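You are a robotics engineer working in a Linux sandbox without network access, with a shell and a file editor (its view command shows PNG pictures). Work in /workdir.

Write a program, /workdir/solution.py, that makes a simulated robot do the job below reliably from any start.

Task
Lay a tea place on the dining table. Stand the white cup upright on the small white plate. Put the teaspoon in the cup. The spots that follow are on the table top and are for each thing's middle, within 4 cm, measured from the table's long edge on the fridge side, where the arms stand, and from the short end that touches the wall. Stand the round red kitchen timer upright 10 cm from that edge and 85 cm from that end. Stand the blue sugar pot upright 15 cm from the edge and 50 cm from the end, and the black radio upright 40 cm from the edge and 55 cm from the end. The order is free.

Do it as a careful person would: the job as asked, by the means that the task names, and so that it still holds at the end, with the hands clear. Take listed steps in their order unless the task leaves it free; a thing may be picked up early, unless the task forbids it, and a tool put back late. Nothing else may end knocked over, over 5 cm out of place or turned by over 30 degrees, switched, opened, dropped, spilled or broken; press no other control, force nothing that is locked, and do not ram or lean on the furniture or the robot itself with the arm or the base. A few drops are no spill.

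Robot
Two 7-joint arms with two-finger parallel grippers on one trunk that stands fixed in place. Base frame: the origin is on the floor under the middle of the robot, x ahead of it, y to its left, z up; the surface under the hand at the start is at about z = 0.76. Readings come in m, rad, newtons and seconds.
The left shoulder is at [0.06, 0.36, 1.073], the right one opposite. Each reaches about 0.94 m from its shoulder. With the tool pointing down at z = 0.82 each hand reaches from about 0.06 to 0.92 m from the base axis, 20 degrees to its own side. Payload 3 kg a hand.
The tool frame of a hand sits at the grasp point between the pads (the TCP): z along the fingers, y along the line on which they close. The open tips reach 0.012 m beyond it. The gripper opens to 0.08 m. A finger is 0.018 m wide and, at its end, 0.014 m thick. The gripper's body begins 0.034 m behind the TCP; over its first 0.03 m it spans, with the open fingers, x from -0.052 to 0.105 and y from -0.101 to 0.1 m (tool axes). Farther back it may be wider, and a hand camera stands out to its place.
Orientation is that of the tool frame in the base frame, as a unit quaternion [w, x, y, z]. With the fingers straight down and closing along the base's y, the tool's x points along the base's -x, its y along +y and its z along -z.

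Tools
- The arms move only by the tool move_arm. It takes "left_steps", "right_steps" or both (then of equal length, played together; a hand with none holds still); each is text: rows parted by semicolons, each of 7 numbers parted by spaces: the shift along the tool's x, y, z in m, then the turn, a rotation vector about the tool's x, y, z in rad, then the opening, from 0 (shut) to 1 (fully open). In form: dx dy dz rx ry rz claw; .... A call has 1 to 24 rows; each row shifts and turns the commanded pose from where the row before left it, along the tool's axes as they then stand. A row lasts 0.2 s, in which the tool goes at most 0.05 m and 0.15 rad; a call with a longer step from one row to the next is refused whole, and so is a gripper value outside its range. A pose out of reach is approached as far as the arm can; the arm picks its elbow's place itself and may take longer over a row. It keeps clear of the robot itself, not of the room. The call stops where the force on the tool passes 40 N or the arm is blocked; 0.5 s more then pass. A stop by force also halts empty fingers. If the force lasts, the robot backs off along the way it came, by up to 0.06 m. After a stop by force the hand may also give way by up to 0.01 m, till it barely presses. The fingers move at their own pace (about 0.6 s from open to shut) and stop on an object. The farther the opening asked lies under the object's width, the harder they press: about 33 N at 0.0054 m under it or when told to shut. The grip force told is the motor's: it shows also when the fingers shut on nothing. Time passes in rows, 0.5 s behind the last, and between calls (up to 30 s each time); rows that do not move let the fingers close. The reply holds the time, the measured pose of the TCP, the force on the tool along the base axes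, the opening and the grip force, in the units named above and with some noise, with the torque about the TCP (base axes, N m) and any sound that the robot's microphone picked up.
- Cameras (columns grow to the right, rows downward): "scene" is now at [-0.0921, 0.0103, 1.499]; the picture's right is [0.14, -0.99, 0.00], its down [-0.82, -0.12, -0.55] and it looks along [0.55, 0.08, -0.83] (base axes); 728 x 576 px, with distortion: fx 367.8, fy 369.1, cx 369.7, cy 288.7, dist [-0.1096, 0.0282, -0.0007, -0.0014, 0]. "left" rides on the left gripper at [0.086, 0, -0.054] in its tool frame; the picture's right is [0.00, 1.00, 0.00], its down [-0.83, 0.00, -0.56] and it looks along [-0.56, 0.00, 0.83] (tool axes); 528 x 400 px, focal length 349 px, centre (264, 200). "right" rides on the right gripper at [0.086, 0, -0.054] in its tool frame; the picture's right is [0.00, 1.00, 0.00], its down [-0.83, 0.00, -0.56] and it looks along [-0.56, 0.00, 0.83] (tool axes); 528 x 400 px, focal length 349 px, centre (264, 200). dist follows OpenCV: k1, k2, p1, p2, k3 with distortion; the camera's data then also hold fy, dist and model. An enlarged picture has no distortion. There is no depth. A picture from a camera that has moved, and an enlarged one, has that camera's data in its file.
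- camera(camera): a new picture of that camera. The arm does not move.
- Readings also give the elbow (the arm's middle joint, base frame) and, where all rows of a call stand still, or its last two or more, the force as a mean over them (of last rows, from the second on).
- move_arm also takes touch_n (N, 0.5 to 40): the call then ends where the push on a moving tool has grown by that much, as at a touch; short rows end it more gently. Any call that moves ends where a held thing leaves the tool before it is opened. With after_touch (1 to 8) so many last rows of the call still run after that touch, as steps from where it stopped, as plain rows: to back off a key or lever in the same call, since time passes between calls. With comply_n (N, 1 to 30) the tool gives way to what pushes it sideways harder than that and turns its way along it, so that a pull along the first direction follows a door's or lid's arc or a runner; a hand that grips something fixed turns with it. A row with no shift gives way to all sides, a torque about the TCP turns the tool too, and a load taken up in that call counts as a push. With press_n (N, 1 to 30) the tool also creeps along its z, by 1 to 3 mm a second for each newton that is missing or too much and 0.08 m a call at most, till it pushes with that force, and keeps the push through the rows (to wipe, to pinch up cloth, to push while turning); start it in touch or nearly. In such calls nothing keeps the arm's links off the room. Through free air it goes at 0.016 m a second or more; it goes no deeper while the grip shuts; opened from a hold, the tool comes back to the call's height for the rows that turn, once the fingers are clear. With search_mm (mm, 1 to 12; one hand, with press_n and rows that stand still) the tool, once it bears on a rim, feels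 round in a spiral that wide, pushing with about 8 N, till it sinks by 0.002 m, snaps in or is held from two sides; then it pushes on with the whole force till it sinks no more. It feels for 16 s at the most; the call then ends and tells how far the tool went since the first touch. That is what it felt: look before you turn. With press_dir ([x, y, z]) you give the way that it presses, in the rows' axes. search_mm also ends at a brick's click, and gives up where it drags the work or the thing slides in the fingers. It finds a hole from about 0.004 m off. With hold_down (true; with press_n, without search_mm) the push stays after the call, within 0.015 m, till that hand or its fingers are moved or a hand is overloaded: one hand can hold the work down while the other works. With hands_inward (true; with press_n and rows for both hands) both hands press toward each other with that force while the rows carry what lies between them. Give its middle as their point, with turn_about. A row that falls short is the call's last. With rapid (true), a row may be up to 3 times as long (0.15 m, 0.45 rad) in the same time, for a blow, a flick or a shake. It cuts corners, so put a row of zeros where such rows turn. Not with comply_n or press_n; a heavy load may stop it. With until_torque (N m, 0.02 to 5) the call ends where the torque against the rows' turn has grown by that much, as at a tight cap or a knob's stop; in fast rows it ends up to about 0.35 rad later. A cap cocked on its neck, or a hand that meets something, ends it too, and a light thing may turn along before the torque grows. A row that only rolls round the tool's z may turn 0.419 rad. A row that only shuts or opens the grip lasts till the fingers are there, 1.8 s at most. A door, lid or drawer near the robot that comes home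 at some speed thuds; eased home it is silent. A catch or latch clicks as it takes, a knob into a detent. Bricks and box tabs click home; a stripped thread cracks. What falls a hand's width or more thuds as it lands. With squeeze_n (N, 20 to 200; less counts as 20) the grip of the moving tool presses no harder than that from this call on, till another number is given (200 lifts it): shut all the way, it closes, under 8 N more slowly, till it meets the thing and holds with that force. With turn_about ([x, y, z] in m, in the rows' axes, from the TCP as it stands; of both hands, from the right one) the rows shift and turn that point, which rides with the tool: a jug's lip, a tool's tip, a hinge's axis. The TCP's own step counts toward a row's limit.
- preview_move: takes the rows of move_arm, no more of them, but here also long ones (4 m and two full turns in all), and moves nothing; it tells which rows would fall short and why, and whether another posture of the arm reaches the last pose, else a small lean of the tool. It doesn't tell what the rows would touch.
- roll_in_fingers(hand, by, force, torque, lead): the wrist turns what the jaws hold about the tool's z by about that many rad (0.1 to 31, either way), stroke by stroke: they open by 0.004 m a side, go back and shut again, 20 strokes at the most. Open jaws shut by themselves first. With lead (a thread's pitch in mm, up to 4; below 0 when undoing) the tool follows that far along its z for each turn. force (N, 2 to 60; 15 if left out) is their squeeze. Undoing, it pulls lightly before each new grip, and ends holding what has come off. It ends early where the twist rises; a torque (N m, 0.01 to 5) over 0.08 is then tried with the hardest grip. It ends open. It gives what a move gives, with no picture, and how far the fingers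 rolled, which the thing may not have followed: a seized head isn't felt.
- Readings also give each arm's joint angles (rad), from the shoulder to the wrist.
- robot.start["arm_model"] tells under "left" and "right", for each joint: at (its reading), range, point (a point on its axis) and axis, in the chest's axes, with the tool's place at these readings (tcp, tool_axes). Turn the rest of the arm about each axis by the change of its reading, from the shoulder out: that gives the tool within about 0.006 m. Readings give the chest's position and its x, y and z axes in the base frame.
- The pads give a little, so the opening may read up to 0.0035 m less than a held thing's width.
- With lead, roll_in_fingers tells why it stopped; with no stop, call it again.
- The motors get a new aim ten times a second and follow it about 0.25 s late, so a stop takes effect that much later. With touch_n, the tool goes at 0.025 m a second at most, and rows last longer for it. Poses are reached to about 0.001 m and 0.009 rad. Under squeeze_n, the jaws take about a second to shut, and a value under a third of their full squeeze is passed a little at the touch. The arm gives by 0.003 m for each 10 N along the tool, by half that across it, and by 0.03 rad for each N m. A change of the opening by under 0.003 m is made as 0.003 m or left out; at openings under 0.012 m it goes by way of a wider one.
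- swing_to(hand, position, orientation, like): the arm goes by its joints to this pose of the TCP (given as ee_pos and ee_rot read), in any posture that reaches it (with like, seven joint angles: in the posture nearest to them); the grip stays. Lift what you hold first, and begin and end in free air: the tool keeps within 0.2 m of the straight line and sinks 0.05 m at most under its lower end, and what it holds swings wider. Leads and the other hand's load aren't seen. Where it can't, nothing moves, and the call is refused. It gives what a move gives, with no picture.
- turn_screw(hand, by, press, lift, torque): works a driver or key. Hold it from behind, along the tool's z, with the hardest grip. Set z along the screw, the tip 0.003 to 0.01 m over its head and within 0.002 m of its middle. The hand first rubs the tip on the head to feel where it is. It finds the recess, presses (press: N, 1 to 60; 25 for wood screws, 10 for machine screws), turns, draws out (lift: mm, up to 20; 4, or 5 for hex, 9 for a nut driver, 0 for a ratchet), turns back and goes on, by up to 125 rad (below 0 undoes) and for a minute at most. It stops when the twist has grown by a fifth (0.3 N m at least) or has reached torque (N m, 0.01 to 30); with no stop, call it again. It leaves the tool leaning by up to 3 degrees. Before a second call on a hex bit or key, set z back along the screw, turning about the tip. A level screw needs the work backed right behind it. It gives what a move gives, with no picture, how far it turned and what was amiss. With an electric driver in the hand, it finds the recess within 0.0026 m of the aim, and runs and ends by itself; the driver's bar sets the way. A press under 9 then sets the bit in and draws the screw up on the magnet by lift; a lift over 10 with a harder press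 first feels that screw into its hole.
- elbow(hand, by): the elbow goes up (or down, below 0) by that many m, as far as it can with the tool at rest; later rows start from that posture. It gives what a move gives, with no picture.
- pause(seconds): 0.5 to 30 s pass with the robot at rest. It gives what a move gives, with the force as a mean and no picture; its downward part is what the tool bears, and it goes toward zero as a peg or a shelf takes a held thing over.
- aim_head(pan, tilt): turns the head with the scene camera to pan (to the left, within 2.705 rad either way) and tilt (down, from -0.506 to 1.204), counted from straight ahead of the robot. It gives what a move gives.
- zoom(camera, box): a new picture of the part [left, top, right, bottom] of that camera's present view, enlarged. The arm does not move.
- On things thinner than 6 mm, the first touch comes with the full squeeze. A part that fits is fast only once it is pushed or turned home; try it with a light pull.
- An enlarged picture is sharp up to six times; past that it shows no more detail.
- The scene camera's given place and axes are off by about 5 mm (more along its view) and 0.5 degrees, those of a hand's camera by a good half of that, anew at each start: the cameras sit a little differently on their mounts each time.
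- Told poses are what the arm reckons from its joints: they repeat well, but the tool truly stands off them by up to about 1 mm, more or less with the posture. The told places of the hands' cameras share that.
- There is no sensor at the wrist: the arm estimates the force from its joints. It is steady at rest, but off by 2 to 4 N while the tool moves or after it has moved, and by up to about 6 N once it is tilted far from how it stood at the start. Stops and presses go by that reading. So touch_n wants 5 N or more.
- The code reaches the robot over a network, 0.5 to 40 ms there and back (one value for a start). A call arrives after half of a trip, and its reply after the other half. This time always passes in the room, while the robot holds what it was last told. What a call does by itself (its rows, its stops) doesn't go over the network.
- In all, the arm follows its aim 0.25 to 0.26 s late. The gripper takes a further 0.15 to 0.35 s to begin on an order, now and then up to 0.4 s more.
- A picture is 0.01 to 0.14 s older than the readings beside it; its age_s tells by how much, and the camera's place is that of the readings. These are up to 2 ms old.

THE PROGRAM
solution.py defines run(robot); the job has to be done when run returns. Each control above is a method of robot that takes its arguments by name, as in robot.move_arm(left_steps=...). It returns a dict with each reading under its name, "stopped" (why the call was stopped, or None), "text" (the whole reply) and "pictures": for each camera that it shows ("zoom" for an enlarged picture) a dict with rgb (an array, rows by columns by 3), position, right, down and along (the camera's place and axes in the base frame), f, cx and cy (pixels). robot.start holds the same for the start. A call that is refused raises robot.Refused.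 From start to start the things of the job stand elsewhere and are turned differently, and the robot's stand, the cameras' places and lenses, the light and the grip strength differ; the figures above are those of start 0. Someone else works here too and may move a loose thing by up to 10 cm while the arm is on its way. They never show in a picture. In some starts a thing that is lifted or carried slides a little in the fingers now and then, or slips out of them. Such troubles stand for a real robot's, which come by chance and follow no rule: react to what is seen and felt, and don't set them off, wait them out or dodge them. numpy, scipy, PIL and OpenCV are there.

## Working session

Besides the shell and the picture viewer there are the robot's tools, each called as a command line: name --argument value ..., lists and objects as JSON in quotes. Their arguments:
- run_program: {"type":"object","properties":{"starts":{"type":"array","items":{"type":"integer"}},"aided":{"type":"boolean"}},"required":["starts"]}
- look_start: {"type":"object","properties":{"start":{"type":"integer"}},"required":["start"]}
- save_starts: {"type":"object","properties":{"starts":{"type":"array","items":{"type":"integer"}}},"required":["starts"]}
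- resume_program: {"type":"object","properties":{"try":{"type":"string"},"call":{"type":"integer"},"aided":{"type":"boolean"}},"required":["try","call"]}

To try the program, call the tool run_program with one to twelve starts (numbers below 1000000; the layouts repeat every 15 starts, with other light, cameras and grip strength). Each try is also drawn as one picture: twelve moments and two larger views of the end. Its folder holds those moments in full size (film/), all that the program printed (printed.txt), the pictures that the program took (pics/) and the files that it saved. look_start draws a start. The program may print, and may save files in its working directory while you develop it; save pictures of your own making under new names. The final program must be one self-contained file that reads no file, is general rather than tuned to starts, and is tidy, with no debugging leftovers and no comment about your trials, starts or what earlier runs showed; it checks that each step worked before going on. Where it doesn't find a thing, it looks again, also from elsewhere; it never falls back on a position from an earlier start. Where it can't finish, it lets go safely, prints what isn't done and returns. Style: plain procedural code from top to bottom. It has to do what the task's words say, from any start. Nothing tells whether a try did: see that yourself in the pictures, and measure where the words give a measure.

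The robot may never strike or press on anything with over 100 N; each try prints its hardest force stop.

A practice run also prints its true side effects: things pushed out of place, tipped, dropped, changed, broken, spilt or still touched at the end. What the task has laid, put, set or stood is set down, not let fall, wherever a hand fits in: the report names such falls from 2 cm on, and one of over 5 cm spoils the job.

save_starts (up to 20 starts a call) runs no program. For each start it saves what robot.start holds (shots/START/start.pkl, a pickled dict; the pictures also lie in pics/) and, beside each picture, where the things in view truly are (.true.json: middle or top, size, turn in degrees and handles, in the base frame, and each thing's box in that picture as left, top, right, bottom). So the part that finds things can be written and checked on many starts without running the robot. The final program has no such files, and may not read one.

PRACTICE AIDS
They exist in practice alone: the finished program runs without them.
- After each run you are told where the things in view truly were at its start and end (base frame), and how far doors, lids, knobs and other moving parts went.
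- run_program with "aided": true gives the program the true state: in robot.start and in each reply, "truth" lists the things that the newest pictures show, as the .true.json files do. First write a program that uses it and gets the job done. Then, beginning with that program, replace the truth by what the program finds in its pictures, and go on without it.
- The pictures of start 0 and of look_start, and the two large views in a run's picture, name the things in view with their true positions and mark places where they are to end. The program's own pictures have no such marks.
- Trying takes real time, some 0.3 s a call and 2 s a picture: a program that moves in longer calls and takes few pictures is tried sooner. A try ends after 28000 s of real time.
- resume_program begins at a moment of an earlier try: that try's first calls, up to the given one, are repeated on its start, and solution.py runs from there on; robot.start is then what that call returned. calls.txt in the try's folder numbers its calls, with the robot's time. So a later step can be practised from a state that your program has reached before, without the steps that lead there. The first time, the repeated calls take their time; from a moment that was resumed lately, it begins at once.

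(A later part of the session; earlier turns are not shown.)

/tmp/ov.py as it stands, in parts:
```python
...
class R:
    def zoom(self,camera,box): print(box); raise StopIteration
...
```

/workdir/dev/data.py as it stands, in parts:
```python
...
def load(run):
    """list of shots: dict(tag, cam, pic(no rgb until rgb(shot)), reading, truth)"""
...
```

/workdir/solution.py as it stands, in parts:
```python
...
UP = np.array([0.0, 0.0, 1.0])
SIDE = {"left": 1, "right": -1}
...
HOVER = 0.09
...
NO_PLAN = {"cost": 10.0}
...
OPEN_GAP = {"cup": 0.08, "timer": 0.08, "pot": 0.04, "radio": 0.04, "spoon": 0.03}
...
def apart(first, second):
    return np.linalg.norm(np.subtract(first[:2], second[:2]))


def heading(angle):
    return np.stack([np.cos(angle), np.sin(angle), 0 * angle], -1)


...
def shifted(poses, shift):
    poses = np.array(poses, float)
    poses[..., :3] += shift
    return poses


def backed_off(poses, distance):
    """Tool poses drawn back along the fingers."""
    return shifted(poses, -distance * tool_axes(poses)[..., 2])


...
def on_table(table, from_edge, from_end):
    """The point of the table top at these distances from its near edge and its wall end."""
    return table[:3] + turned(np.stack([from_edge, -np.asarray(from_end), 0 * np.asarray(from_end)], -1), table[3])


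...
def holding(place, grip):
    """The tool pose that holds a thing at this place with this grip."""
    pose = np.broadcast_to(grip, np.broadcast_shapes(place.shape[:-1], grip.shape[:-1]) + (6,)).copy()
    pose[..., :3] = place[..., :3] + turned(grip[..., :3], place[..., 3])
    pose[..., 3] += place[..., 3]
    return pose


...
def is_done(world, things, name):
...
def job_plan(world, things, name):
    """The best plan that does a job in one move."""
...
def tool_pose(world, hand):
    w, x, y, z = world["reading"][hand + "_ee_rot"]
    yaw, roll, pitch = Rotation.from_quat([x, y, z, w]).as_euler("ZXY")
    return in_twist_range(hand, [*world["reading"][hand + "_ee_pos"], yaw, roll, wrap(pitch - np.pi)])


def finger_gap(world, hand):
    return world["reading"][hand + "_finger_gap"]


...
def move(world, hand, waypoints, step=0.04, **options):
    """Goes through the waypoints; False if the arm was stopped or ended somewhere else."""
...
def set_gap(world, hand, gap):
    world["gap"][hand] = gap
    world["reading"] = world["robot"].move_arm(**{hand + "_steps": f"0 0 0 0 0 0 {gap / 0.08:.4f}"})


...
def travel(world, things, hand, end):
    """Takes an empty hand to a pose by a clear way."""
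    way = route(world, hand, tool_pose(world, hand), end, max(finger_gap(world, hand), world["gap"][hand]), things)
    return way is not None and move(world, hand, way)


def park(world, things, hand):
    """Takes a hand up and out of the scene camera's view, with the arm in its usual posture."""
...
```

View /workdir/runs/008_start31/film.png

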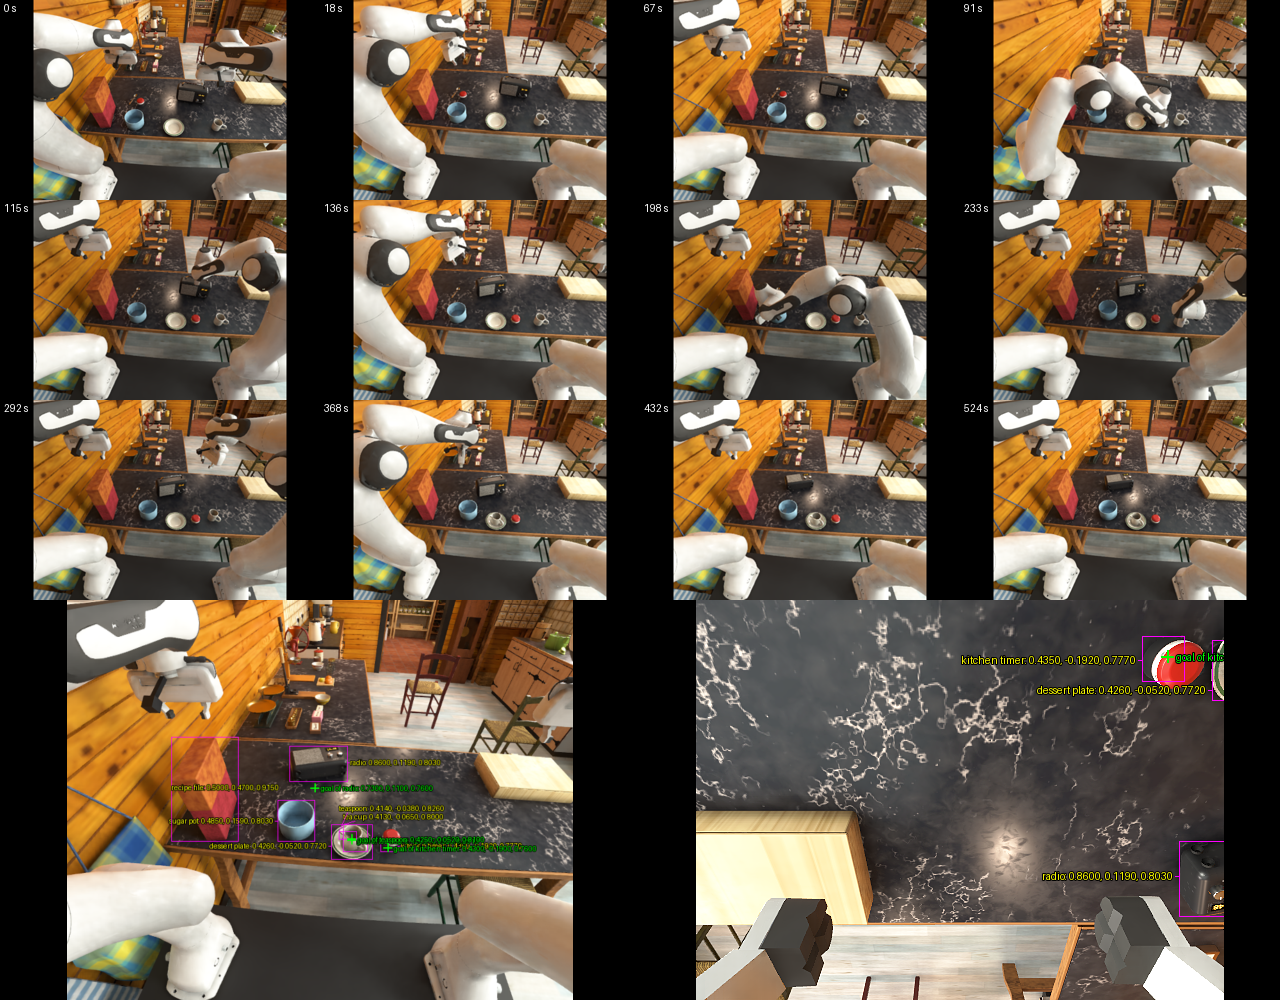

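```bash
cd /workdir; cat > dev/calls.py <<'EOF'
import pickle,sys
run,name,a,b=sys.argv[1],sys.argv[2],int(sys.argv[3]),int(sys.argv[4])
L=pickle.load(open(run+'/log.pkl','rb'))
for i in range(a,b+1):
    n,kw,tag,r=L[i]
    h='left' if 'left_steps' in kw or kw.get('hand')=='left' else 'right'
    t=[t for t in r.get('truth') or [] if name in t['name'] and 'knob' not in t['name']]
    rows=kw.get(h+'_steps','')
    print(i,n,tag,r.get('clock'),rows.count(';')+1 if rows else '',r.get(h+'_ee_pos'),r.get(h+'_force'),r.get(h+'_finger_gap'),r.get(h+'_grasp_force'),[(x['centre'],x['yaw'],x['tilt'],x['foot_top_z']) for x in t],r.get('sound',''),(r.get('stopped') or '')[:50])
    if len(sys.argv)>5: print(r['text'])
EOF
python dev/calls.py runs/008_start31 radio 236 244; python dev/calls.py runs/008_start31 radio 58 65;  python dev/calls.py runs/008_start31 cup 120 125; python dev/calls.py runs/008_start31 cup 138 145; python dev/calls.py runs/008_start31 radio 240 240 1; ls runs/008_start31/film
```

```text
236 zoom reach_for None  None None None None [([0.734, -0.002, 0.856], -71.0, 0, [0.76, 0.952])]  
237 zoom reach_for None  None None None None [([0.734, -0.002, 0.856], -71.0, 0, [0.76, 0.952])]  
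238 move_arm  423.1 1 [0.7319, -0.001, 0.9465] [1.1, 1.3, -0.4] 0.0118 26.8 [([0.733, -0.002, 0.856], -71.0, 0, [0.76, 0.952])]  
239 move_arm carry 424.1 2 [0.7318, -0.0014, 0.9701] [0.7, -1.2, -10.9] 0.0118 27.2 [([0.733, -0.002, 0.88], -71.0, 1, [0.783, 0.977])]  
240 move_arm carry 425.6 5 [0.7333, 0.1085, 0.9728] [-1.0, -0.4, 0.0] 0.0 20.8 [([0.863, 0.121, 0.808], -72.0, 86, [0.759, 0.857])]  stopped in row 5 (left hand): the held thing left 
241 move_arm  426.4 1 [0.7337, 0.1082, 0.9725] [-0.4, 0.7, 0.1] 0.0 21.0 [([0.86, 0.119, 0.803], -73.0, 90, [0.76, 0.846])]  
242 move_arm let_go 427.9 5 [0.733, 0.1088, 1.0523] [1.5, 1.1, -1.1] 0.0 20.6 [([0.86, 0.119, 0.803], -73.0, 90, [0.76, 0.846])]  
243 move_arm park/travel 430.0 4 [0.6685, 0.1327, 1.1601] [-0.8, 0.5, -1.4] 0.0 21.4 [([0.86, 0.119, 0.803], -73.0, 90, [0.76, 0.846])]  
244 swing_to park 432.2  [0.4198, 0.3794, 1.2593] [1.9, -0.8, -1.3] 0.0 21.5 [([0.86, 0.119, 0.803], -73.0, 90, [0.76, 0.846])]  
58 zoom reach_for None  None None None None [([0.733, -0.207, 0.856], -100.0, 0, [0.76, 0.952])]  
59 zoom reach_for None  None None None None [([0.733, -0.207, 0.856], -100.0, 0, [0.76, 0.952])]  
60 move_arm  114.6 1 [0.7311, -0.207, 0.9471] [-0.6, -3.5, 2.3] 0.0118 27.1 [([0.732, -0.207, 0.856], -100.0, 0, [0.76, 0.952])]  
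61 move_arm carry 115.6 2 [0.7318, -0.2055, 0.9714] [0.6, -1.8, -9.6] 0.0118 27.3 [([0.733, -0.205, 0.88], -101.0, 0, [0.784, 0.977])]  
62 move_arm carry 118.4 13 [0.7332, 0.0458, 0.9724] [-1.2, -0.7, 1.2] 0.0 21.2 [([0.733, -0.002, 0.856], -71.0, 1, [0.76, 0.953])]  stopped in row 11 (right hand): the held thing lef
63 move_arm  119.1 1 [0.7332, 0.0457, 0.9725] [-0.9, -0.6, 0.8] 0.0 21.0 [([0.734, -0.002, 0.856], -71.0, 0, [0.76, 0.952])]  
64 move_arm let_go 120.7 5 [0.7117, 0.0362, 1.0479] [0.0, -1.0, 0.0] 0.0 21.2 [([0.734, -0.002, 0.856], -71.0, 0, [0.76, 0.952])]  
65 move_arm park/travel 122.0 4 [0.6165, -0.0235, 1.1609] [0.5, -1.5, 2.2] 0.0 21.3 [([0.734, -0.002, 0.856], -71.0, 0, [0.76, 0.952])]  
120 zoom reach_for None  None None None None [([0.437, -0.385, 0.795], -113.0, 0, [0.76, 0.83])]  
121 move_arm  233.0 1 [0.4429, -0.3677, 0.8079] [-2.0, -1.3, 0.2] 0.0636 27.0 [([0.436, -0.385, 0.795], -112.0, 0, [0.76, 0.83])]  
122 move_arm carry 234.5 4 [0.4428, -0.3674, 0.8539] [-1.4, 2.3, 1.4] 0.0326 0.0 [([0.438, -0.376, 0.795], -124.0, 0, [0.76, 0.83])]  stopped in row 4 (right hand): the held thing left
123 move_arm  235.2 1 [0.4429, -0.3674, 0.854] [-1.0, 2.7, 1.5] 0.0 20.9 [([0.438, -0.376, 0.795], -124.0, 0, [0.76, 0.83])]  
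124 move_arm let_go 236.5 4 [0.4429, -0.3679, 0.9333] [0.0, -0.5, 1.7] 0.0 21.4 [([0.438, -0.376, 0.795], -124.0, 0, [0.76, 0.83])]  
125 move_arm park/travel 238.4 6 [0.5093, -0.3687, 1.1607] [-1.8, -1.7, 2.6] 0.0 20.8 [([0.438, -0.376, 0.795], -124.0, 0, [0.76, 0.83])]  
138 zoom reach_for None  None None None None [([0.438, -0.376, 0.795], -124.0, 0, [0.76, 0.83])]  
139 move_arm  255.9 1 [0.4472, -0.3607, 0.8085] [-1.5, -1.5, 2.0] 0.0636 27.5 [([0.437, -0.376, 0.795], -123.0, 1, [0.759, 0.831])]  
140 move_arm carry 257.1 3 [0.4467, -0.3592, 0.8526] [-1.5, -2.8, -2.5] 0.0636 27.5 [([0.436, -0.375, 0.839], -124.0, 0, [0.804, 0.875])]  
141 camera carry None  None None None None [([0.436, -0.375, 0.839], -124.0, 0, [0.804, 0.875])]  
142 move_arm carry 258.6 21 [0.5097, -0.2801, 0.8529] [-0.6, -0.9, 1.0] 0.0434 0.0 [([0.457, -0.351, 0.795], -130.0, 16, [0.747, 0.844])]  stopped in row 5 (right hand): the held thing left
143 move_arm  259.3 1 [0.5095, -0.2799, 0.8528] [-0.7, -1.1, 0.8] 0.0 20.8 [([0.468, -0.339, 0.795], -133.0, 0, [0.76, 0.83])]  
144 move_arm let_go 260.7 4 [0.5102, -0.2802, 0.9335] [-2.0, -0.8, 1.6] 0.0 21.1 [([0.468, -0.339, 0.795], -133.0, 0, [0.76, 0.83])]  
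145 move_arm park/travel 262.4 6 [0.5099, -0.2802, 1.1602] [-2.1, -2.1, -1.6] 0.0 21.5 [([0.468, -0.339, 0.795], -133.0, 0, [0.76, 0.83])]  
240 move_arm carry 425.6 5 [0.7333, 0.1085, 0.9728] [-1.0, -0.4, 0.0] 0.0 20.8 [([0.863, 0.121, 0.808], -72.0, 86, [0.759, 0.857])]  stopped in row 5 (left hand): the held thing left 
clock: 425.6
left_ee_pos: [0.7333, 0.1085, 0.9728]
left_ee_rot: [0.003, 0.579, 0.815, 0.001]
left_force: [-1.0, -0.4, 0.0]
left_torque: [-0.1, 0.0, -0.05]
left_finger_gap: 0.0
left_grasp_force: 20.8
left_joint angles: [0.175, 0.634, 0.241, 1.426, -0.161, 1.096, -0.792]
left_elbow: [0.304, 0.2969, 1.2801]
right_ee_pos: [0.4001, -0.5002, 1.2601]
right_ee_rot: [-0.001, 0.001, 1.0, 0.0]
right_force: [-1.9, -0.7, 1.1]
right_torque: [-0.04, -0.27, 0.03]
right_finger_gap: 0.0799
right_grasp_force: 0.1
right_joint angles: [-0.367, -0.578, -0.016, 2.143, -0.009, 1.578, -0.379]
right_elbow: [-0.037, -0.3241, 1.383]
left joints allow a turn about the tool's z of: [3.142, -3.142]
chest position: [-0.0001, -0.0002, 1.0732]
chest axes: [[1.0, 0.0001, 0.0001], [-0.0001, 1.0, 0.0001], [-0.0001, -0.0001, 1.0]]
head pan, tilt: [0.079, 0.798]
stopped in row 5 (left hand): the held thing left the tool; the commanded pose is now the measured one
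00_0s.png
01_18s.png
02_67s.png
03_91s.png
04_115s.png
05_136s.png
06_198s.png
07_233s.png
08_292s.png
09_368s.png
10_432s.png
11_524s.png
```

```bash
cd /workdir; sed -n 236,243p runs/008_start31/calls.txt; cat > src/dev_exp.py <<'EOF'

def tr(r,name='radio'):
    return [(x['centre'],x['yaw'],x['tilt'],x['foot_top_z']) for x in r.get('truth') or [] if x['name']==name]
def show(world,h,name='radio'):
    r=world['reading'];print(r['clock'],r[h+'_ee_pos'],r[h+'_force'],r[h+'_finger_gap'],r[h+'_grasp_force'],tr(r,name),(r['stopped'] or '')[:50])
def run(robot):
    h='left'
    world={'robot':robot,'reading':robot.start,'gap':{'left':0,'right':0}}
    show(world,h);p=tool_pose(world,h)
    move(world,h,[shifted(p,0.025*UP)],step=0.015);show(world,h)
    move(world,h,[shifted(p,(0,0.111,0.025))],step=0.025);show(world,h)
    set_gap(world,h,0);show(world,h)
EOF
cat src/[a-c]_*.py src/dev_exp.py > solution.py
```

```text
236 419.6 s zoom
237 419.6 s zoom
238 423.1 s move_arm
239 424.1 s move_arm
240 425.6 s move_arm
241 426.4 s move_arm
242 427.9 s move_arm
243 430.0 s move_arm
```

resume_program --try "008_start31" --call 238 --aided true

```text
start 31: the program ran to its end; ended at 426 s after 3 calls; force stops 0; side effects: none; picture: runs/009_start31/film.png
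truly, at the start (base frame, m): tea cup middle [0.437, -0.385, 0.795], turned -113.0 degrees; dessert plate middle [0.426, -0.052, 0.772], turned -10.0 degrees; teaspoon middle [0.715, 0.317, 0.764], turned -15.0 degrees; kitchen timer middle [0.65, 0.23, 0.777], turned 90.0 degrees; dining table top [0.715, -0.255, 0.76], turned 90.0 degrees; sugar pot middle [0.453, 0.237, 0.803], turned -9.0 degrees; radio middle [0.733, -0.207, 0.856], turned -100.0 degrees; recipe file middle [0.5, 0.47, 0.915], turned 98.0 degrees; dial middle [0.65, 0.23, 0.808], turned to 0.0 degrees (shut 0.0, open 355.0); radio tuning knob middle [0.665, -0.295, 0.816], turned to 0.0 degrees (shut 0.0, open 270.0); radio volume knob middle [0.673, -0.249, 0.816], turned to 0.0 degrees (shut 0.0, open 270.0)
truly, at the end (base frame, m): tea cup middle [0.413, -0.065, 0.8], turned -132.0 degrees; dessert plate middle [0.426, -0.052, 0.772], turned -10.0 degrees; teaspoon middle [0.414, -0.038, 0.826], turned -45.0 degrees; kitchen timer middle [0.435, -0.192, 0.777], turned 91.0 degrees; dining table top [0.715, -0.255, 0.76], turned 90.0 degrees; sugar pot middle [0.485, 0.159, 0.803], turned -11.0 degrees; radio middle [0.732, 0.078, 0.856], turned -72.0 degrees; radio volume knob middle [0.7, 0.013, 0.816], turned to 0.0 degrees (shut 0.0, open 270.0); radio tuning knob middle [0.714, -0.032, 0.816], turned to 0.0 degrees (shut 0.0, open 270.0); recipe file middle [0.5, 0.47, 0.915], turned 98.0 degrees
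truly, parts that move: dial turns from 0 (shut) to 355 (open) degrees: 0 at the start, 0 to 0 on the way, 0 at the end; radio tuning knob turns from 0 (shut) to 270 (open) degrees: 0 at the start, 0 to 0 on the way, 0 at the end; radio volume knob turns from 0 (shut) to 270 (open) degrees: 0 at the start, 0 to 0 on the way, 0 at the end
423.1 [0.7319, -0.0011, 0.9464] [1.1, 1.3, -0.4] 0.0118 26.9 [([0.733, -0.002, 0.856], -71.0, 0, [0.76, 0.952])] 
424.0 [0.7314, -0.0019, 0.9706] [0.8, -1.1, -11.4] 0.0118 26.8 [([0.732, -0.002, 0.88], -71.0, 0, [0.784, 0.977])] 
425.6 [0.7322, 0.1092, 0.973] [-0.8, -0.6, -0.4] 0.0 21.0 [([0.732, 0.078, 0.856], -72.0, 0, [0.76, 0.952])] stopped in row 5 (left hand): the held thing left 
426.3 [0.7323, 0.1091, 0.9731] [-1.3, 0.3, -0.5] 0.0 21.5 [([0.732, 0.078, 0.856], -72.0, 0, [0.76, 0.952])]
```

```bash
cd /workdir; cat > src/dev_exp.py <<'EOF'

def tr(r,name='radio'):
    return [x for x in r.get('truth') or [] if x['name']==name][0]
def show(world,h,name='radio'):
    r=world['reading'];x=tr(r,name);print(r['clock'],r[h+'_ee_pos'],r[h+'_force'][2],r[h+'_finger_gap'],x['centre'],x['yaw'],x['tilt'],x['foot_top_z'],(r['stopped'] or '')[28:50])
H,STEP,GZ=0.025,0.025,0.186
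def run(robot):
    h='left'
    world={'robot':robot,'reading':robot.start,'gap':{'left':0,'right':0}}
    p=tool_pose(world,h);dist=0;ends=[0.13,-0.02];k=0
    ok=move(world,h,[shifted(p,H*UP)],step=0.015)
    for it in range(30):
        if ok:
            here=tool_pose(world,h);to=here.copy();to[:3]=(0.73,ends[k%2],0.76+GZ+H);k+=1
            ok=move(world,h,[to],step=STEP);dist+=apart(here,tool_pose(world,h))
        if not ok or tr(world['reading'])['foot_top_z'][0]<0.765:
            print(it,'%.2f'%dist,end=' ');show(world,h);set_gap(world,h,0)
            x=tr(world['reading'])
            if x['tilt']>20 and finger_gap(world,h)<0.001: print('TIPPED');return
            if finger_gap(world,h)>0.001:
                to=tool_pose(world,h);to[2]=0.76+GZ;move(world,h,[to],step=0.005,touch_n=6);set_gap(world,h,0.04);x=tr(world['reading'])
            move(world,h,[shifted(tool_pose(world,h),0.03*UP)]);world['gap'][h]=0.04
            q=np.array([*x['centre'][:2],0.76+GZ,np.radians(x['yaw']),0,0])
            move(world,h,[shifted(q,0.05*UP),q]);set_gap(world,h,0)
            ok=move(world,h,[shifted(q,H*UP)],step=0.015)
    print('dist',dist)
EOF
cat src/[a-c]_*.py src/dev_exp.py > solution.py
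```

```text
(no output)
```

resume_program --try "008_start31" --call 238 --aided true

```text
start 31: the program ran to its end; ended at 494 s after 50 calls; force stops 0; side effects: radio is still touched; picture: runs/010_start31/film.png
truly, at the start (base frame, m): tea cup middle [0.437, -0.385, 0.795], turned -113.0 degrees; dessert plate middle [0.426, -0.052, 0.772], turned -10.0 degrees; teaspoon middle [0.715, 0.317, 0.764], turned -15.0 degrees; kitchen timer middle [0.65, 0.23, 0.777], turned 90.0 degrees; dining table top [0.715, -0.255, 0.76], turned 90.0 degrees; sugar pot middle [0.453, 0.237, 0.803], turned -9.0 degrees; radio middle [0.733, -0.207, 0.856], turned -100.0 degrees; recipe file middle [0.5, 0.47, 0.915], turned 98.0 degrees; dial middle [0.65, 0.23, 0.808], turned to 0.0 degrees (shut 0.0, open 355.0); radio tuning knob middle [0.665, -0.295, 0.816], turned to 0.0 degrees (shut 0.0, open 270.0); radio volume knob middle [0.673, -0.249, 0.816], turned to 0.0 degrees (shut 0.0, open 270.0)
truly, at the end (base frame, m): tea cup middle [0.413, -0.065, 0.8], turned -132.0 degrees; dessert plate middle [0.426, -0.052, 0.772], turned -10.0 degrees; teaspoon middle [0.414, -0.038, 0.826], turned -45.0 degrees; kitchen timer middle [0.435, -0.192, 0.777], turned 91.0 degrees; dining table top [0.715, -0.255, 0.76], turned 90.0 degrees; sugar pot middle [0.485, 0.159, 0.803], turned -11.0 degrees; radio middle [0.731, 0.131, 0.88], turned -67.0 degrees; radio volume knob middle [0.705, 0.064, 0.838], turned to 0.0 degrees (shut 0.0, open 270.0); radio tuning knob middle [0.723, 0.021, 0.837], turned to 0.0 degrees (shut 0.0, open 270.0); recipe file middle [0.5, 0.47, 0.915], turned 98.0 degrees
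truly, parts that move: dial turns from 0 (shut) to 355 (open) degrees: 0 at the start, 0 to 0 on the way, 0 at the end; radio tuning knob turns from 0 (shut) to 270 (open) degrees: 0 at the start, 0 to 0 on the way, 0 at the end; radio volume knob turns from 0 (shut) to 270 (open) degrees: 0 at the start, 0 to 0 on the way, 0 at the end
2 0.40 429.3 [0.7301, 0.0945, 0.9715] -0.2 0.0 [0.726, 0.047, 0.858] -71.0 5 [0.759, 0.958] : the held thing left 
10 1.46 447.7 [0.73, 0.0884, 0.9715] -0.2 0.0 [0.738, 0.051, 0.856] -67.0 0 [0.76, 0.952] : the held thing left 
19 2.71 468.5 [0.7298, 0.0079, 0.9721] -0.4 0.0 [0.731, 0.07, 0.856] -67.0 0 [0.76, 0.952] : the held thing left 
20 2.71 474.0 [0.7308, 0.0695, 0.9716] 0.3 0.0 [0.731, 0.072, 0.856] -67.0 0 [0.76, 0.952] : the held thing left 
dist 3.959883994920876
```

```bash
cd /workdir; python - <<'EOF'
s=open('src/dev_exp.py').read()
s=s.replace("    p=tool_pose(world,h);dist","    set_gap(world,h,0.03);world['reading']=robot.move_arm(left_steps='0 0 0 0 0 0 0',squeeze_n=20);world['gap'][h]=0;print(world['reading']['left_grasp_force'])\n    p=tool_pose(world,h);dist").replace('range(30)','range(80)')
open('src/dev_exp.py','w').write(s)
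EOF
cat src/[a-c]_*.py src/dev_exp.py > solution.py
```

```text
(no output)
```

resume_program --try "008_start31" --call 238 --aided true

```text
start 31: the program ran to its end; ended at 625 s after 131 calls; force stops 0; side effects: radio is still touched; picture: runs/011_start31/film.png
truly, at the start (base frame, m): tea cup middle [0.437, -0.385, 0.795], turned -113.0 degrees; dessert plate middle [0.426, -0.052, 0.772], turned -10.0 degrees; teaspoon middle [0.715, 0.317, 0.764], turned -15.0 degrees; kitchen timer middle [0.65, 0.23, 0.777], turned 90.0 degrees; dining table top [0.715, -0.255, 0.76], turned 90.0 degrees; sugar pot middle [0.453, 0.237, 0.803], turned -9.0 degrees; radio middle [0.733, -0.207, 0.856], turned -100.0 degrees; recipe file middle [0.5, 0.47, 0.915], turned 98.0 degrees; dial middle [0.65, 0.23, 0.808], turned to 0.0 degrees (shut 0.0, open 355.0); radio tuning knob middle [0.665, -0.295, 0.816], turned to 0.0 degrees (shut 0.0, open 270.0); radio volume knob middle [0.673, -0.249, 0.816], turned to 0.0 degrees (shut 0.0, open 270.0)
truly, at the end (base frame, m): tea cup middle [0.413, -0.065, 0.8], turned -132.0 degrees; dessert plate middle [0.426, -0.052, 0.772], turned -10.0 degrees; teaspoon middle [0.414, -0.038, 0.826], turned -45.0 degrees; kitchen timer middle [0.435, -0.192, 0.777], turned 91.0 degrees; dining table top [0.715, -0.255, 0.76], turned 90.0 degrees; sugar pot middle [0.485, 0.159, 0.803], turned -11.0 degrees; radio middle [0.732, 0.134, 0.875], turned -62.0 degrees; radio volume knob middle [0.711, 0.067, 0.83], turned to 0.0 degrees (shut 0.0, open 270.0); radio tuning knob middle [0.733, 0.025, 0.828], turned to 0.0 degrees (shut 0.0, open 270.0); recipe file middle [0.5, 0.47, 0.915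], turned 98.0 degrees
truly, parts that move: dial turns from 0 (shut) to 355 (open) degrees: 0 at the start, 0 to 0 on the way, 0 at the end; radio tuning knob turns from 0 (shut) to 270 (open) degrees: 0 at the start, 0 to 0 on the way, 0 at the end; radio volume knob turns from 0 (shut) to 270 (open) degrees: 0 at the start, 0 to 0 on the way, 0 at the end
17.1
0 0.00 427.7 [0.7323, -0.0011, 0.9727] 0.0 0.0055 [0.731, -0.001, 0.857] -71.0 1 [0.76, 0.954] : the held thing left 
11 1.57 452.3 [0.7306, 0.0778, 0.9719] -0.9 0.0 [0.734, 0.048, 0.856] -70.0 0 [0.76, 0.952] : the held thing left 
22 3.12 477.2 [0.7308, -0.0206, 0.9722] -1.2 0.0055 [0.734, -0.014, 0.856] -67.0 0 [0.76, 0.952] : the held thing left 
27 3.79 492.1 [0.7302, 0.0572, 0.971] 0.6 0.0 [0.736, 0.018, 0.856] -67.0 1 [0.76, 0.953] : the held thing left 
43 6.07 525.8 [0.7305, 0.1292, 0.9717] -12.0 0.0118 [0.728, 0.142, 0.871] -67.0 8 [0.758, 0.985] 
47 6.69 541.0 [0.7303, 0.1288, 0.9723] 1.3 0.0 [0.732, 0.088, 0.856] -65.0 0 [0.76, 0.952] : the held thing left 
48 6.80 549.2 [0.7287, -0.021, 0.971] 0.2 0.0022 [0.737, 0.001, 0.856] -64.0 0 [0.76, 0.952] : the held thing left 
59 8.34 575.5 [0.7302, 0.0525, 0.9715] 0.8 0.0 [0.733, 0.031, 0.856] -62.0 0 [0.76, 0.952] : the held thing left 
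74 10.48 607.6 [0.7308, -0.0193, 0.9706] -11.9 0.0118 [0.727, -0.013, 0.87] -62.0 5 [0.763, 0.977] 
dist 11.205668906604462
```

```bash
cd /workdir; cat > src/dev_exp.py <<'EOF'
NM={'tea cup':'cup','dessert plate':'plate','teaspoon':'spoon','kitchen timer':'timer','sugar pot':'pot','radio':'radio','recipe file':'file'}
TR={}
def upd(world,things):
    for t in world['reading'].get('truth') or []:
        if t['name'] in NM:
            n=NM[t['name']];y=np.radians(t['yaw']);p=np.array([*t['centre'][:2],t['foot_top_z'][0],y])
            if n=='cup': p[:3]-=0.0195*heading(y)
            if n=='file': p[3]-=np.pi/2
            TR[n]=t;things[n]=p
def show(world,h,name,*a):
    upd(world,{});r=world['reading'];x=TR[name];print(*a,r['clock'],r[h+'_ee_pos'],r[h+'_finger_gap'],x['centre'],x['yaw'],x['tilt'],x['foot_top_z'],(r['stopped'] or '')[28:50])
def run(robot):
    np.set_printoptions(precision=3,suppress=True)
    world={'robot':robot,'reading':robot.start,'gap':{'left':0.08,'right':0.08},'failed':[],'unseen':[]}
    things={}
    for h in SIDE: park(world,{},h)
    robot.aim_head(pan=0.08,tilt=0.8);robot.camera(camera='scene');set_gap(world,'left',0.08);upd(world,things)
    world['table']=table=np.array([things['file'][0]-0.17,things['file'][1]+0.19,0.76,0]);things['wall']=np.array([*on_table(table,0.4,-0.05),0])
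    for it in range(12):
        upd(world,things);n='spoon' if is_done(world,things,'cup') else 'cup'
        plan=job_plan(world,things,n)
        if plan is NO_PLAN: print('no plan');return
        h=plan['hand'];world['gap'][h]=OPEN_GAP[n]
        travel(world,things,h,backed_off(plan['pick'],HOVER));upd(world,things)
        if apart(holding(things[n],plan['grip']),plan['pick'])>0.005: print('moved');continue
        move(world,h,[plan['pick']],step=0.02)
        world['reading']=robot.move_arm(**{h+'_steps':'0 0 0 0 0 0 0'},squeeze_n=20);world['gap'][h]=0
        way=plan['carry'];ok=move(world,h,way[:1],step=0.015) and move(world,h,way[1:],step=0.025);show(world,h,n,n)
        if ok and n=='cup':
            move(world,h,[plan['put']],step=0.005,touch_n=6)
        if ok and n=='spoon':
            for k in range(10):
                ok=move(world,h,way[::-1] if k%2==0 else way,step=0.025)
                if not ok or k%2: show(world,h,n,k)
                if not ok: break
            if ok: move(world,h,way[::-1],step=0.025);move(world,h,[plan['pick']],step=0.005,touch_n=6)
        set_gap(world,h,OPEN_GAP[n]);move(world,h,[backed_off(tool_pose(world,h),0.08)],step=0.02);show(world,h,n,'let go')
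        upd(world,things);park(world,things,h)
        if n=='spoon' and TR[n]['foot_top_z'][1]>0.775 or world['reading']['clock']>260: break
    robot.zoom(camera='scene',box=[300,250,500,410])
EOF
cat src/[a-c]_*.py src/dev_exp.py > solution.py
```

```text
(no output)
```

run_program --starts '[31]' --aided true

```text
start 31: the program ran to its end; ended at 42 s after 25 calls; force stops 0; side effects: none; picture: runs/012_start31/film.png
truly, at the start (base frame, m): tea cup middle [0.437, -0.385, 0.795], turned -113.0 degrees; dessert plate middle [0.426, -0.052, 0.772], turned -10.0 degrees; teaspoon middle [0.715, 0.317, 0.764], turned -15.0 degrees; kitchen timer middle [0.65, 0.23, 0.777], turned 90.0 degrees; dining table top [0.715, -0.255, 0.76], turned 90.0 degrees; sugar pot middle [0.453, 0.237, 0.803], turned -9.0 degrees; radio middle [0.733, -0.207, 0.856], turned -100.0 degrees; recipe file middle [0.5, 0.47, 0.915], turned 98.0 degrees; dial middle [0.65, 0.23, 0.808], turned to 0.0 degrees (shut 0.0, open 355.0); radio tuning knob middle [0.665, -0.295, 0.816], turned to 0.0 degrees (shut 0.0, open 270.0); radio volume knob middle [0.673, -0.249, 0.816], turned to 0.0 degrees (shut 0.0, open 270.0)
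truly, at the end (base frame, m): tea cup middle [0.411, -0.065, 0.8], turned -137.0 degrees; dessert plate middle [0.426, -0.052, 0.772], turned -10.0 degrees; teaspoon middle [0.715, 0.317, 0.764], turned -15.0 degrees; kitchen timer middle [0.65, 0.23, 0.777], turned 90.0 degrees; dining table top [0.715, -0.255, 0.76], turned 90.0 degrees; sugar pot middle [0.453, 0.237, 0.803], turned -9.0 degrees; radio middle [0.733, -0.207, 0.856], turned -100.0 degrees; recipe file middle [0.5, 0.47, 0.915], turned 98.0 degrees
truly, parts that move: dial turns from 0 (shut) to 355 (open) degrees: 0 at the start, 0 to 0 on the way, 0 at the end; radio tuning knob turns from 0 (shut) to 270 (open) degrees: 0 at the start, 0 to 0 on the way, 0 at the end; radio volume knob turns from 0 (shut) to 270 (open) degrees: 0 at the start, 0 to 0 on the way, 0 at the end
cup 16.6 [0.4448, -0.3674, 0.8519] 0.0 [0.457, -0.377, 0.798] -128.0 5 [0.759, 0.836] ): the held thing left
let go 19.1 [0.4447, -0.368, 0.9318] 0.0797 [0.461, -0.375, 0.795] -136.0 0 [0.76, 0.83] 
cup 33.4 [0.4246, -0.0525, 0.8549] 0.0636 [0.41, -0.066, 0.842] -136.0 0 [0.807, 0.878] 
let go 38.2 [0.4254, -0.0527, 0.8919] 0.0799 [0.411, -0.065, 0.8] -137.0 1 [0.764, 0.836] 
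no plan
```

```bash
cd /workdir; python - <<'EOF'
s=open('src/dev_exp.py').read()
s=s.replace("n='spoon' if is_done(world,things,'cup') else 'cup'","n=[j for j in('timer','cup','spoon') if not is_done(world,things,j)][0]").replace("if ok and n=='cup':","if ok and n!='spoon':")
open('src/dev_exp.py','w').write(s)
EOF
cat src/[a-c]_*.py src/dev_exp.py > solution.py
```

```text
(no output)
```

run_program --starts '[31]' --aided true

```text
start 31: the program ran to its end; ended at 330 s after 133 calls; force stops 0; side effects: none; picture: runs/013_start31/film.png
truly, at the start (base frame, m): tea cup middle [0.437, -0.385, 0.795], turned -113.0 degrees; dessert plate middle [0.426, -0.052, 0.772], turned -10.0 degrees; teaspoon middle [0.715, 0.317, 0.764], turned -15.0 degrees; kitchen timer middle [0.65, 0.23, 0.777], turned 90.0 degrees; dining table top [0.715, -0.255, 0.76], turned 90.0 degrees; sugar pot middle [0.453, 0.237, 0.803], turned -9.0 degrees; radio middle [0.733, -0.207, 0.856], turned -100.0 degrees; recipe file middle [0.5, 0.47, 0.915], turned 98.0 degrees; dial middle [0.65, 0.23, 0.808], turned to 0.0 degrees (shut 0.0, open 355.0); radio tuning knob middle [0.665, -0.295, 0.816], turned to 0.0 degrees (shut 0.0, open 270.0); radio volume knob middle [0.673, -0.249, 0.816], turned to 0.0 degrees (shut 0.0, open 270.0)
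truly, at the end (base frame, m): tea cup middle [0.418, -0.069, 0.8], turned -113.0 degrees; dessert plate middle [0.426, -0.052, 0.772], turned -10.0 degrees; teaspoon middle [0.681, 0.323, 0.764], turned -14.0 degrees; kitchen timer middle [0.43, -0.191, 0.777], turned 90.0 degrees; dining table top [0.715, -0.255, 0.76], turned 90.0 degrees; sugar pot middle [0.453, 0.237, 0.803], turned -9.0 degrees; radio middle [0.733, -0.207, 0.856], turned -100.0 degrees; recipe file middle [0.5, 0.47, 0.915], turned 98.0 degrees
truly, parts that move: dial turns from 0 (shut) to 355 (open) degrees: 0 at the start, 0 to 0 on the way, 0 at the end; radio tuning knob turns from 0 (shut) to 270 (open) degrees: 0 at the start, 0 to 0 on the way, 0 at the end; radio volume knob turns from 0 (shut) to 270 (open) degrees: 0 at the start, 0 to 0 on the way, 0 at the end
timer 20.6 [0.4295, -0.1902, 0.8168] 0.0614 [0.429, -0.19, 0.802] 90.0 1 [0.785, 0.82] 
let go 24.9 [0.4297, -0.1898, 0.872] 0.0794 [0.43, -0.191, 0.777] 90.0 0 [0.76, 0.794] 
cup 42.6 [0.4259, -0.0521, 0.877] 0.0634 [0.417, -0.07, 0.864] -113.0 0 [0.829, 0.9] 
let go 48.2 [0.426, -0.0523, 0.8935] 0.0799 [0.418, -0.069, 0.8] -113.0 1 [0.764, 0.836] 
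spoon 60.5 [0.6613, 0.3311, 0.7971] 0.0007 [0.712, 0.316, 0.764] -15.0 0 [0.76, 0.767] : the held thing left 
let go 62.7 [0.6612, 0.3311, 0.8771] 0.03 [0.712, 0.316, 0.764] -15.0 0 [0.76, 0.767] 
spoon 81.7 [0.4019, -0.0269, 0.9791] 0.0113 [0.412, -0.036, 0.924] -43.0 67 [0.858, 0.991] 
1 93.1 [0.402, -0.0281, 0.9794] 0.0113 [0.412, -0.037, 0.924] -43.0 67 [0.857, 0.991] 
3 106.0 [0.403, -0.0282, 0.9794] 0.0113 [0.403, -0.028, 0.921] -44.0 80 [0.851, 0.991] 
5 117.6 [0.4022, -0.0282, 0.9789] 0.011 [0.4, -0.027, 0.924] -45.0 81 [0.853, 0.994] 
7 129.2 [0.4029, -0.0278, 0.9796] 0.0108 [0.4, -0.025, 0.925] -47.0 83 [0.855, 0.996] 
9 140.6 [0.4027, -0.0282, 0.9794] 0.0108 [0.4, -0.026, 0.928] -45.0 81 [0.858, 0.998] 
let go 150.7 [0.6593, 0.3296, 0.8526] 0.0302 [0.701, 0.318, 0.764] -15.0 0 [0.76, 0.767] 
spoon 167.7 [0.3998, -0.0269, 0.9788] 0.011 [0.409, -0.036, 0.925] -45.0 67 [0.859, 0.992] 
1 181.0 [0.4023, -0.0271, 0.9794] 0.011 [0.411, -0.036, 0.926] -46.0 68 [0.859, 0.993] 
3 192.5 [0.4027, -0.0274, 0.9796] 0.011 [0.403, -0.028, 0.924] -44.0 79 [0.854, 0.994] 
5 204.0 [0.403, -0.028, 0.9793] 0.011 [0.404, -0.029, 0.923] -46.0 78 [0.854, 0.993] 
7 215.4 [0.4029, -0.0276, 0.9791] 0.011 [0.397, -0.022, 0.924] -47.0 87 [0.853, 0.995] 
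9 227.0 [0.4025, -0.0275, 0.9791] 0.0108 [0.401, -0.027, 0.927] -49.0 79 [0.857, 0.997] 
let go 238.4 [0.6465, 0.3321, 0.8527] 0.0298 [0.695, 0.32, 0.764] -14.0 0 [0.76, 0.767] 
spoon 254.8 [0.4027, -0.028, 0.979] 0.0113 [0.412, -0.037, 0.925] -43.0 68 [0.859, 0.992] 
1 266.4 [0.4019, -0.0286, 0.9793] 0.0108 [0.404, -0.032, 0.929] -46.0 74 [0.86, 0.998] 
3 277.9 [0.4016, -0.0287, 0.9791] 0.0106 [0.4, -0.028, 0.928] -47.0 80 [0.858, 0.999] 
5 289.5 [0.4018, -0.0283, 0.9794] 0.0108 [0.4, -0.027, 0.929] -46.0 81 [0.858, 0.999] 
7 301.8 [0.4023, -0.028, 0.98] 0.0103 [0.399, -0.025, 0.935] -44.0 82 [0.864, 1.005] 
9 313.4 [0.4027, -0.0282, 0.9795] 0.0103 [0.4, -0.027, 0.935] -47.0 80 [0.865, 1.005] 
let go 325.4 [0.6413, 0.3344, 0.8534] 0.03 [0.681, 0.323, 0.764] -14.0 0 [0.76, 0.767]
```

```bash
cd /workdir; cp src/dev_exp.py src/dev_exp_spoon.py; cat > src/dev_exp.py <<'EOF'

def tr(r,name='radio'):
    return [x for x in r.get('truth') or [] if x['name']==name][0]
def show(world,h,name='radio'):
    r=world['reading'];x=tr(r,name);print(r['clock'],r[h+'_ee_pos'],r[h+'_force'][2],r[h+'_finger_gap'],x['centre'],x['yaw'],x['tilt'],x['foot_top_z'],(r['stopped'] or '')[28:50])
H,STEP,GZ=0.025,0.025,0.186
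def run(robot):
    h='left'
    world={'robot':robot,'reading':robot.start,'gap':{'left':0,'right':0}}
    set_gap(world,h,0.03);p=tool_pose(world,h);p[2]=0.76+GZ;move(world,h,[p]);world['reading']=robot.move_arm(left_steps='0 0 0 0 0 0 0',squeeze_n=20);world['gap'][h]=0
    p=tool_pose(world,h);dist=0;ends=[0.22,-0.1];k=0
    ok=move(world,h,[shifted(p,H*UP)],step=0.015)
    for it in range(50):
        if ok:
            here=tool_pose(world,h);to=here.copy();to[:4]=(0.72,ends[k%2],0.76+GZ+H,0);k+=1
            ok=move(world,h,[to],step=STEP);dist+=apart(here,tool_pose(world,h))
        if not ok or tr(world['reading'])['foot_top_z'][0]<0.763:
            print(it,'%.2f'%dist,end=' ');show(world,h);set_gap(world,h,0)
            x=tr(world['reading'])
            if finger_gap(world,h)>0.001:
                to=tool_pose(world,h);to[2]=0.76+GZ;move(world,h,[to],step=0.005,touch_n=6);set_gap(world,h,0.04);x=tr(world['reading'])
            if x['tilt']>30: print('TIPPED');return
            move(world,h,[shifted(tool_pose(world,h),0.03*UP)]);world['gap'][h]=0.04;x=tr(world['reading'])
            q=np.array([*x['centre'][:2],0.76+GZ,np.radians(x['yaw']),0,0])
            move(world,h,[shifted(q,0.05*UP),q]);set_gap(world,h,0)
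            ok=move(world,h,[shifted(q,H*UP)],step=0.015)
    print('dist',dist)
EOF
cat src/[a-c]_*.py src/dev_exp.py > solution.py
```

```text
(no output)
```

resume_program --try "008_start31" --call 238 --aided true

```text
start 31: the program ran to its end; ended at 646 s after 106 calls; force stops 0; side effects: radio is still touched; picture: runs/014_start31/film.png
truly, at the start (base frame, m): tea cup middle [0.437, -0.385, 0.795], turned -113.0 degrees; dessert plate middle [0.426, -0.052, 0.772], turned -10.0 degrees; teaspoon middle [0.715, 0.317, 0.764], turned -15.0 degrees; kitchen timer middle [0.65, 0.23, 0.777], turned 90.0 degrees; dining table top [0.715, -0.255, 0.76], turned 90.0 degrees; sugar pot middle [0.453, 0.237, 0.803], turned -9.0 degrees; radio middle [0.733, -0.207, 0.856], turned -100.0 degrees; recipe file middle [0.5, 0.47, 0.915], turned 98.0 degrees; dial middle [0.65, 0.23, 0.808], turned to 0.0 degrees (shut 0.0, open 355.0); radio tuning knob middle [0.665, -0.295, 0.816], turned to 0.0 degrees (shut 0.0, open 270.0); radio volume knob middle [0.673, -0.249, 0.816], turned to 0.0 degrees (shut 0.0, open 270.0)
truly, at the end (base frame, m): tea cup middle [0.413, -0.065, 0.8], turned -132.0 degrees; dessert plate middle [0.426, -0.052, 0.772], turned -10.0 degrees; teaspoon middle [0.414, -0.038, 0.826], turned -45.0 degrees; kitchen timer middle [0.435, -0.192, 0.777], turned 91.0 degrees; dining table top [0.715, -0.255, 0.76], turned 90.0 degrees; sugar pot middle [0.485, 0.159, 0.803], turned -11.0 degrees; radio middle [0.72, -0.091, 0.878], turned 0.0 degrees; radio volume knob middle [0.771, -0.142, 0.837], turned to 0.0 degrees (shut 0.0, open 270.0); radio tuning knob middle [0.818, -0.142, 0.837],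 turned to 0.0 degrees (shut 0.0, open 270.0); dial middle [0.435, -0.192, 0.808], turned to 0.0 degrees (shut 0.0, open 355.0)
truly, parts that move: dial turns from 0 (shut) to 355 (open) degrees: 0 at the start, 0 to 0 on the way, 0 at the end; radio tuning knob turns from 0 (shut) to 270 (open) degrees: 0 at the start, 0 to 0 on the way, 0 at the end; radio volume knob turns from 0 (shut) to 270 (open) degrees: 0 at the start, 0 to 0 on the way, 0 at the end
2 0.74 436.8 [0.7186, 0.1225, 0.972] -0.9 0.0 [0.709, 0.095, 0.856] 0.0 0 [0.76, 0.952] : the held thing left 
7 2.03 457.3 [0.7197, 0.0823, 0.9711] -0.8 0.0 [0.694, 0.153, 0.856] 4.0 0 [0.76, 0.952] : the held thing left 
15 4.21 489.5 [0.7197, -0.0204, 0.9703] 1.0 0.0 [0.697, 0.029, 0.856] 3.0 0 [0.76, 0.952] ): the held thing left
20 5.55 512.0 [0.719, 0.1012, 0.9711] 0.6 0.0 [0.709, 0.07, 0.856] 0.0 0 [0.76, 0.952] : the held thing left 
25 6.90 532.8 [0.7194, -0.0282, 0.9725] 1.1 0.0 [0.708, 0.015, 0.856] -1.0 0 [0.76, 0.952] ): the held thing left
29 8.05 551.2 [0.7201, -0.0941, 0.9717] -10.7 0.0118 [0.709, -0.094, 0.871] 0.0 7 [0.759, 0.983] 
30 8.32 563.2 [0.7157, 0.1713, 0.9713] -0.8 0.0 [0.705, 0.139, 0.856] 0.0 0 [0.76, 0.952] ): the held thing left
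32 8.75 575.3 [0.7184, 0.1182, 0.9711] 1.8 0.0 [0.705, 0.085, 0.856] 0.0 0 [0.76, 0.952] : the held thing left 
40 10.93 607.4 [0.7188, 0.0274, 0.9715] 1.6 0.0058 [0.709, -0.004, 0.856] -1.0 0 [0.76, 0.952] : the held thing left 
47 12.84 634.5 [0.7202, -0.0325, 0.974] -1.4 0.0 [0.708, 0.01, 0.856] 0.0 0 [0.76, 0.952] ): the held thing left
dist 13.366298266331032
```

```bash
cd /workdir; grep "radio" runs/008_start31/out.txt | grep "fit_" | cut -c1-120 | head -60; ls runs/008_start31/pics | head -12
```

```text
  37.3     fit_anywhere radio 0.24 [ 0.731 -0.206  0.76   4.547] err -2 1 mm 1 deg (41s)
  74.5     fit_nearby #34 radio 0.30 [ 0.731 -0.205  0.76   4.54 ] d=1 err -2 2 mm 0 deg 
  74.5     fit_in_place #34 radio 0.30 
  85.8     fit_nearby #41 radio 0.11 [ 0.676 -0.308  0.76   5.816] d=116 err -57 -101 mm 73 deg 
  85.8     fit_in_place #41 radio 0.08 
  96.9     fit_nearby #49 radio 0.28 [ 0.731 -0.206  0.76   4.535] d=1 err -2 1 mm -0 deg 
 105.5   fit_nearby #53 radio 0.22 [ 0.731 -0.206  0.76   4.524] d=1 err -2 1 mm -1 deg 
 108.0   fit_in_place #55 radio 0.28 
 108.0     fit_nearby #55 radio 0.28 [ 0.732 -0.208  0.76   4.53 ] d=2 err -1 -1 mm -0 deg 
 108.0     fit_in_place #55 radio 0.28 
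 110.5   fit_in_place #59 radio 0.27 
 110.5     fit_nearby #59 radio 0.27 [ 0.733 -0.205  0.76   4.541] d=1 err -0 2 mm 0 deg 
 110.5     fit_in_place #59 radio 0.27 
 124.2     fit_nearby #68 radio 0.29 [ 0.733 -0.001  0.76  -1.239] d=46 err -1 1 mm 0 deg 
 155.8     fit_anywhere radio 0.29 [ 0.733 -0.001  0.76   5.043] err -1 1 mm -0 deg (42s)
 197.6     fit_nearby #95 radio 0.18 [0.739 0.067 0.76  5.723] d=69 err 5 69 mm 39 deg 
 197.6     fit_in_place #95 radio 0.02 
 205.0     fit_nearby #102 radio 0.08 [ 0.72  -0.014  0.76   4.965] d=18 err -14 -12 mm -5 deg 
 205.0     fit_in_place #102 radio 0.08 
 216.8     fit_nearby #110 radio 0.29 [ 0.733 -0.001  0.76   5.043] d=1 err -1 1 mm -0 deg 
 228.2     fit_nearby #120 radio 0.30 [ 0.733 -0.001  0.76   5.043] d=0 err -1 1 mm -0 deg 
 228.2     fit_in_place #120 radio 0.30 
 240.3     fit_nearby #128 radio 0.29 [ 0.733 -0.001  0.76   5.043] d=0 err -1 1 mm -0 deg 
 251.4     fit_nearby #138 radio 0.29 [ 0.733 -0.001  0.76   5.043] d=0 err -1 1 mm -0 deg 
 251.4     fit_in_place #138 radio 0.29 
 264.6     fit_nearby #148 radio 0.29 [ 0.733 -0.001  0.76   5.043] d=0 err -1 1 mm -0 deg 
 307.2     fit_nearby #174 radio 0.29 [ 0.733 -0.001  0.76   5.043] d=0 err -1 1 mm -0 deg 
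 307.2     fit_in_place #174 radio 0.29 
 327.0     fit_nearby #188 radio 0.29 [ 0.733 -0.001  0.76   5.043] d=0 err -1 1 mm -0 deg 
 337.3     fit_nearby #198 radio 0.29 [ 0.733 -0.001  0.76   5.043] d=0 err -1 1 mm -0 deg 
 337.3     fit_in_place #198 radio 0.29 
 360.6     fit_nearby #211 radio 0.29 [ 0.733 -0.001  0.76   5.043] d=0 err -1 1 mm -0 deg 
 413.6   fit_nearby #231 radio 0.24 [ 0.732 -0.001  0.76   5.049] d=1 err -2 1 mm 0 deg 
 417.0   fit_in_place #233 radio 0.26 
 417.0     fit_nearby #233 radio 0.26 [0.734 0.    0.76  5.043] d=3 err 0 2 mm -0 deg 
 417.0     fit_in_place #233 radio 0.26 
 419.5   fit_in_place #237 radio 0.25 
 419.5     fit_nearby #237 radio 0.29 [ 0.734 -0.001  0.76   5.043] d=2 err 0 1 mm -0 deg 
 419.5     fit_in_place #237 radio 0.29 
 432.2     fit_nearby #246 radio 0.25 [ 0.807  0.105  0.76  -1.524] d=73 err -53 -14 mm -14 deg TILT 90 
 463.6     fit_anywhere radio 0.17 [0.81  0.107 0.76  4.913] err -50 -12 mm -6 deg TILT 90 (49s)
 523.7     fit_anywhere radio 0.14 [0.891 0.426 0.76  1.582] err 31 307 mm 164 deg TILT 90 (94s)
000_left.json
000_left.png
000_right.json
000_right.png
000_scene.json
000_scene.png
007_scene.json
007_scene.png
008_zoom.json
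008_zoom.png
009_zoom.json
009_zoom.png
```

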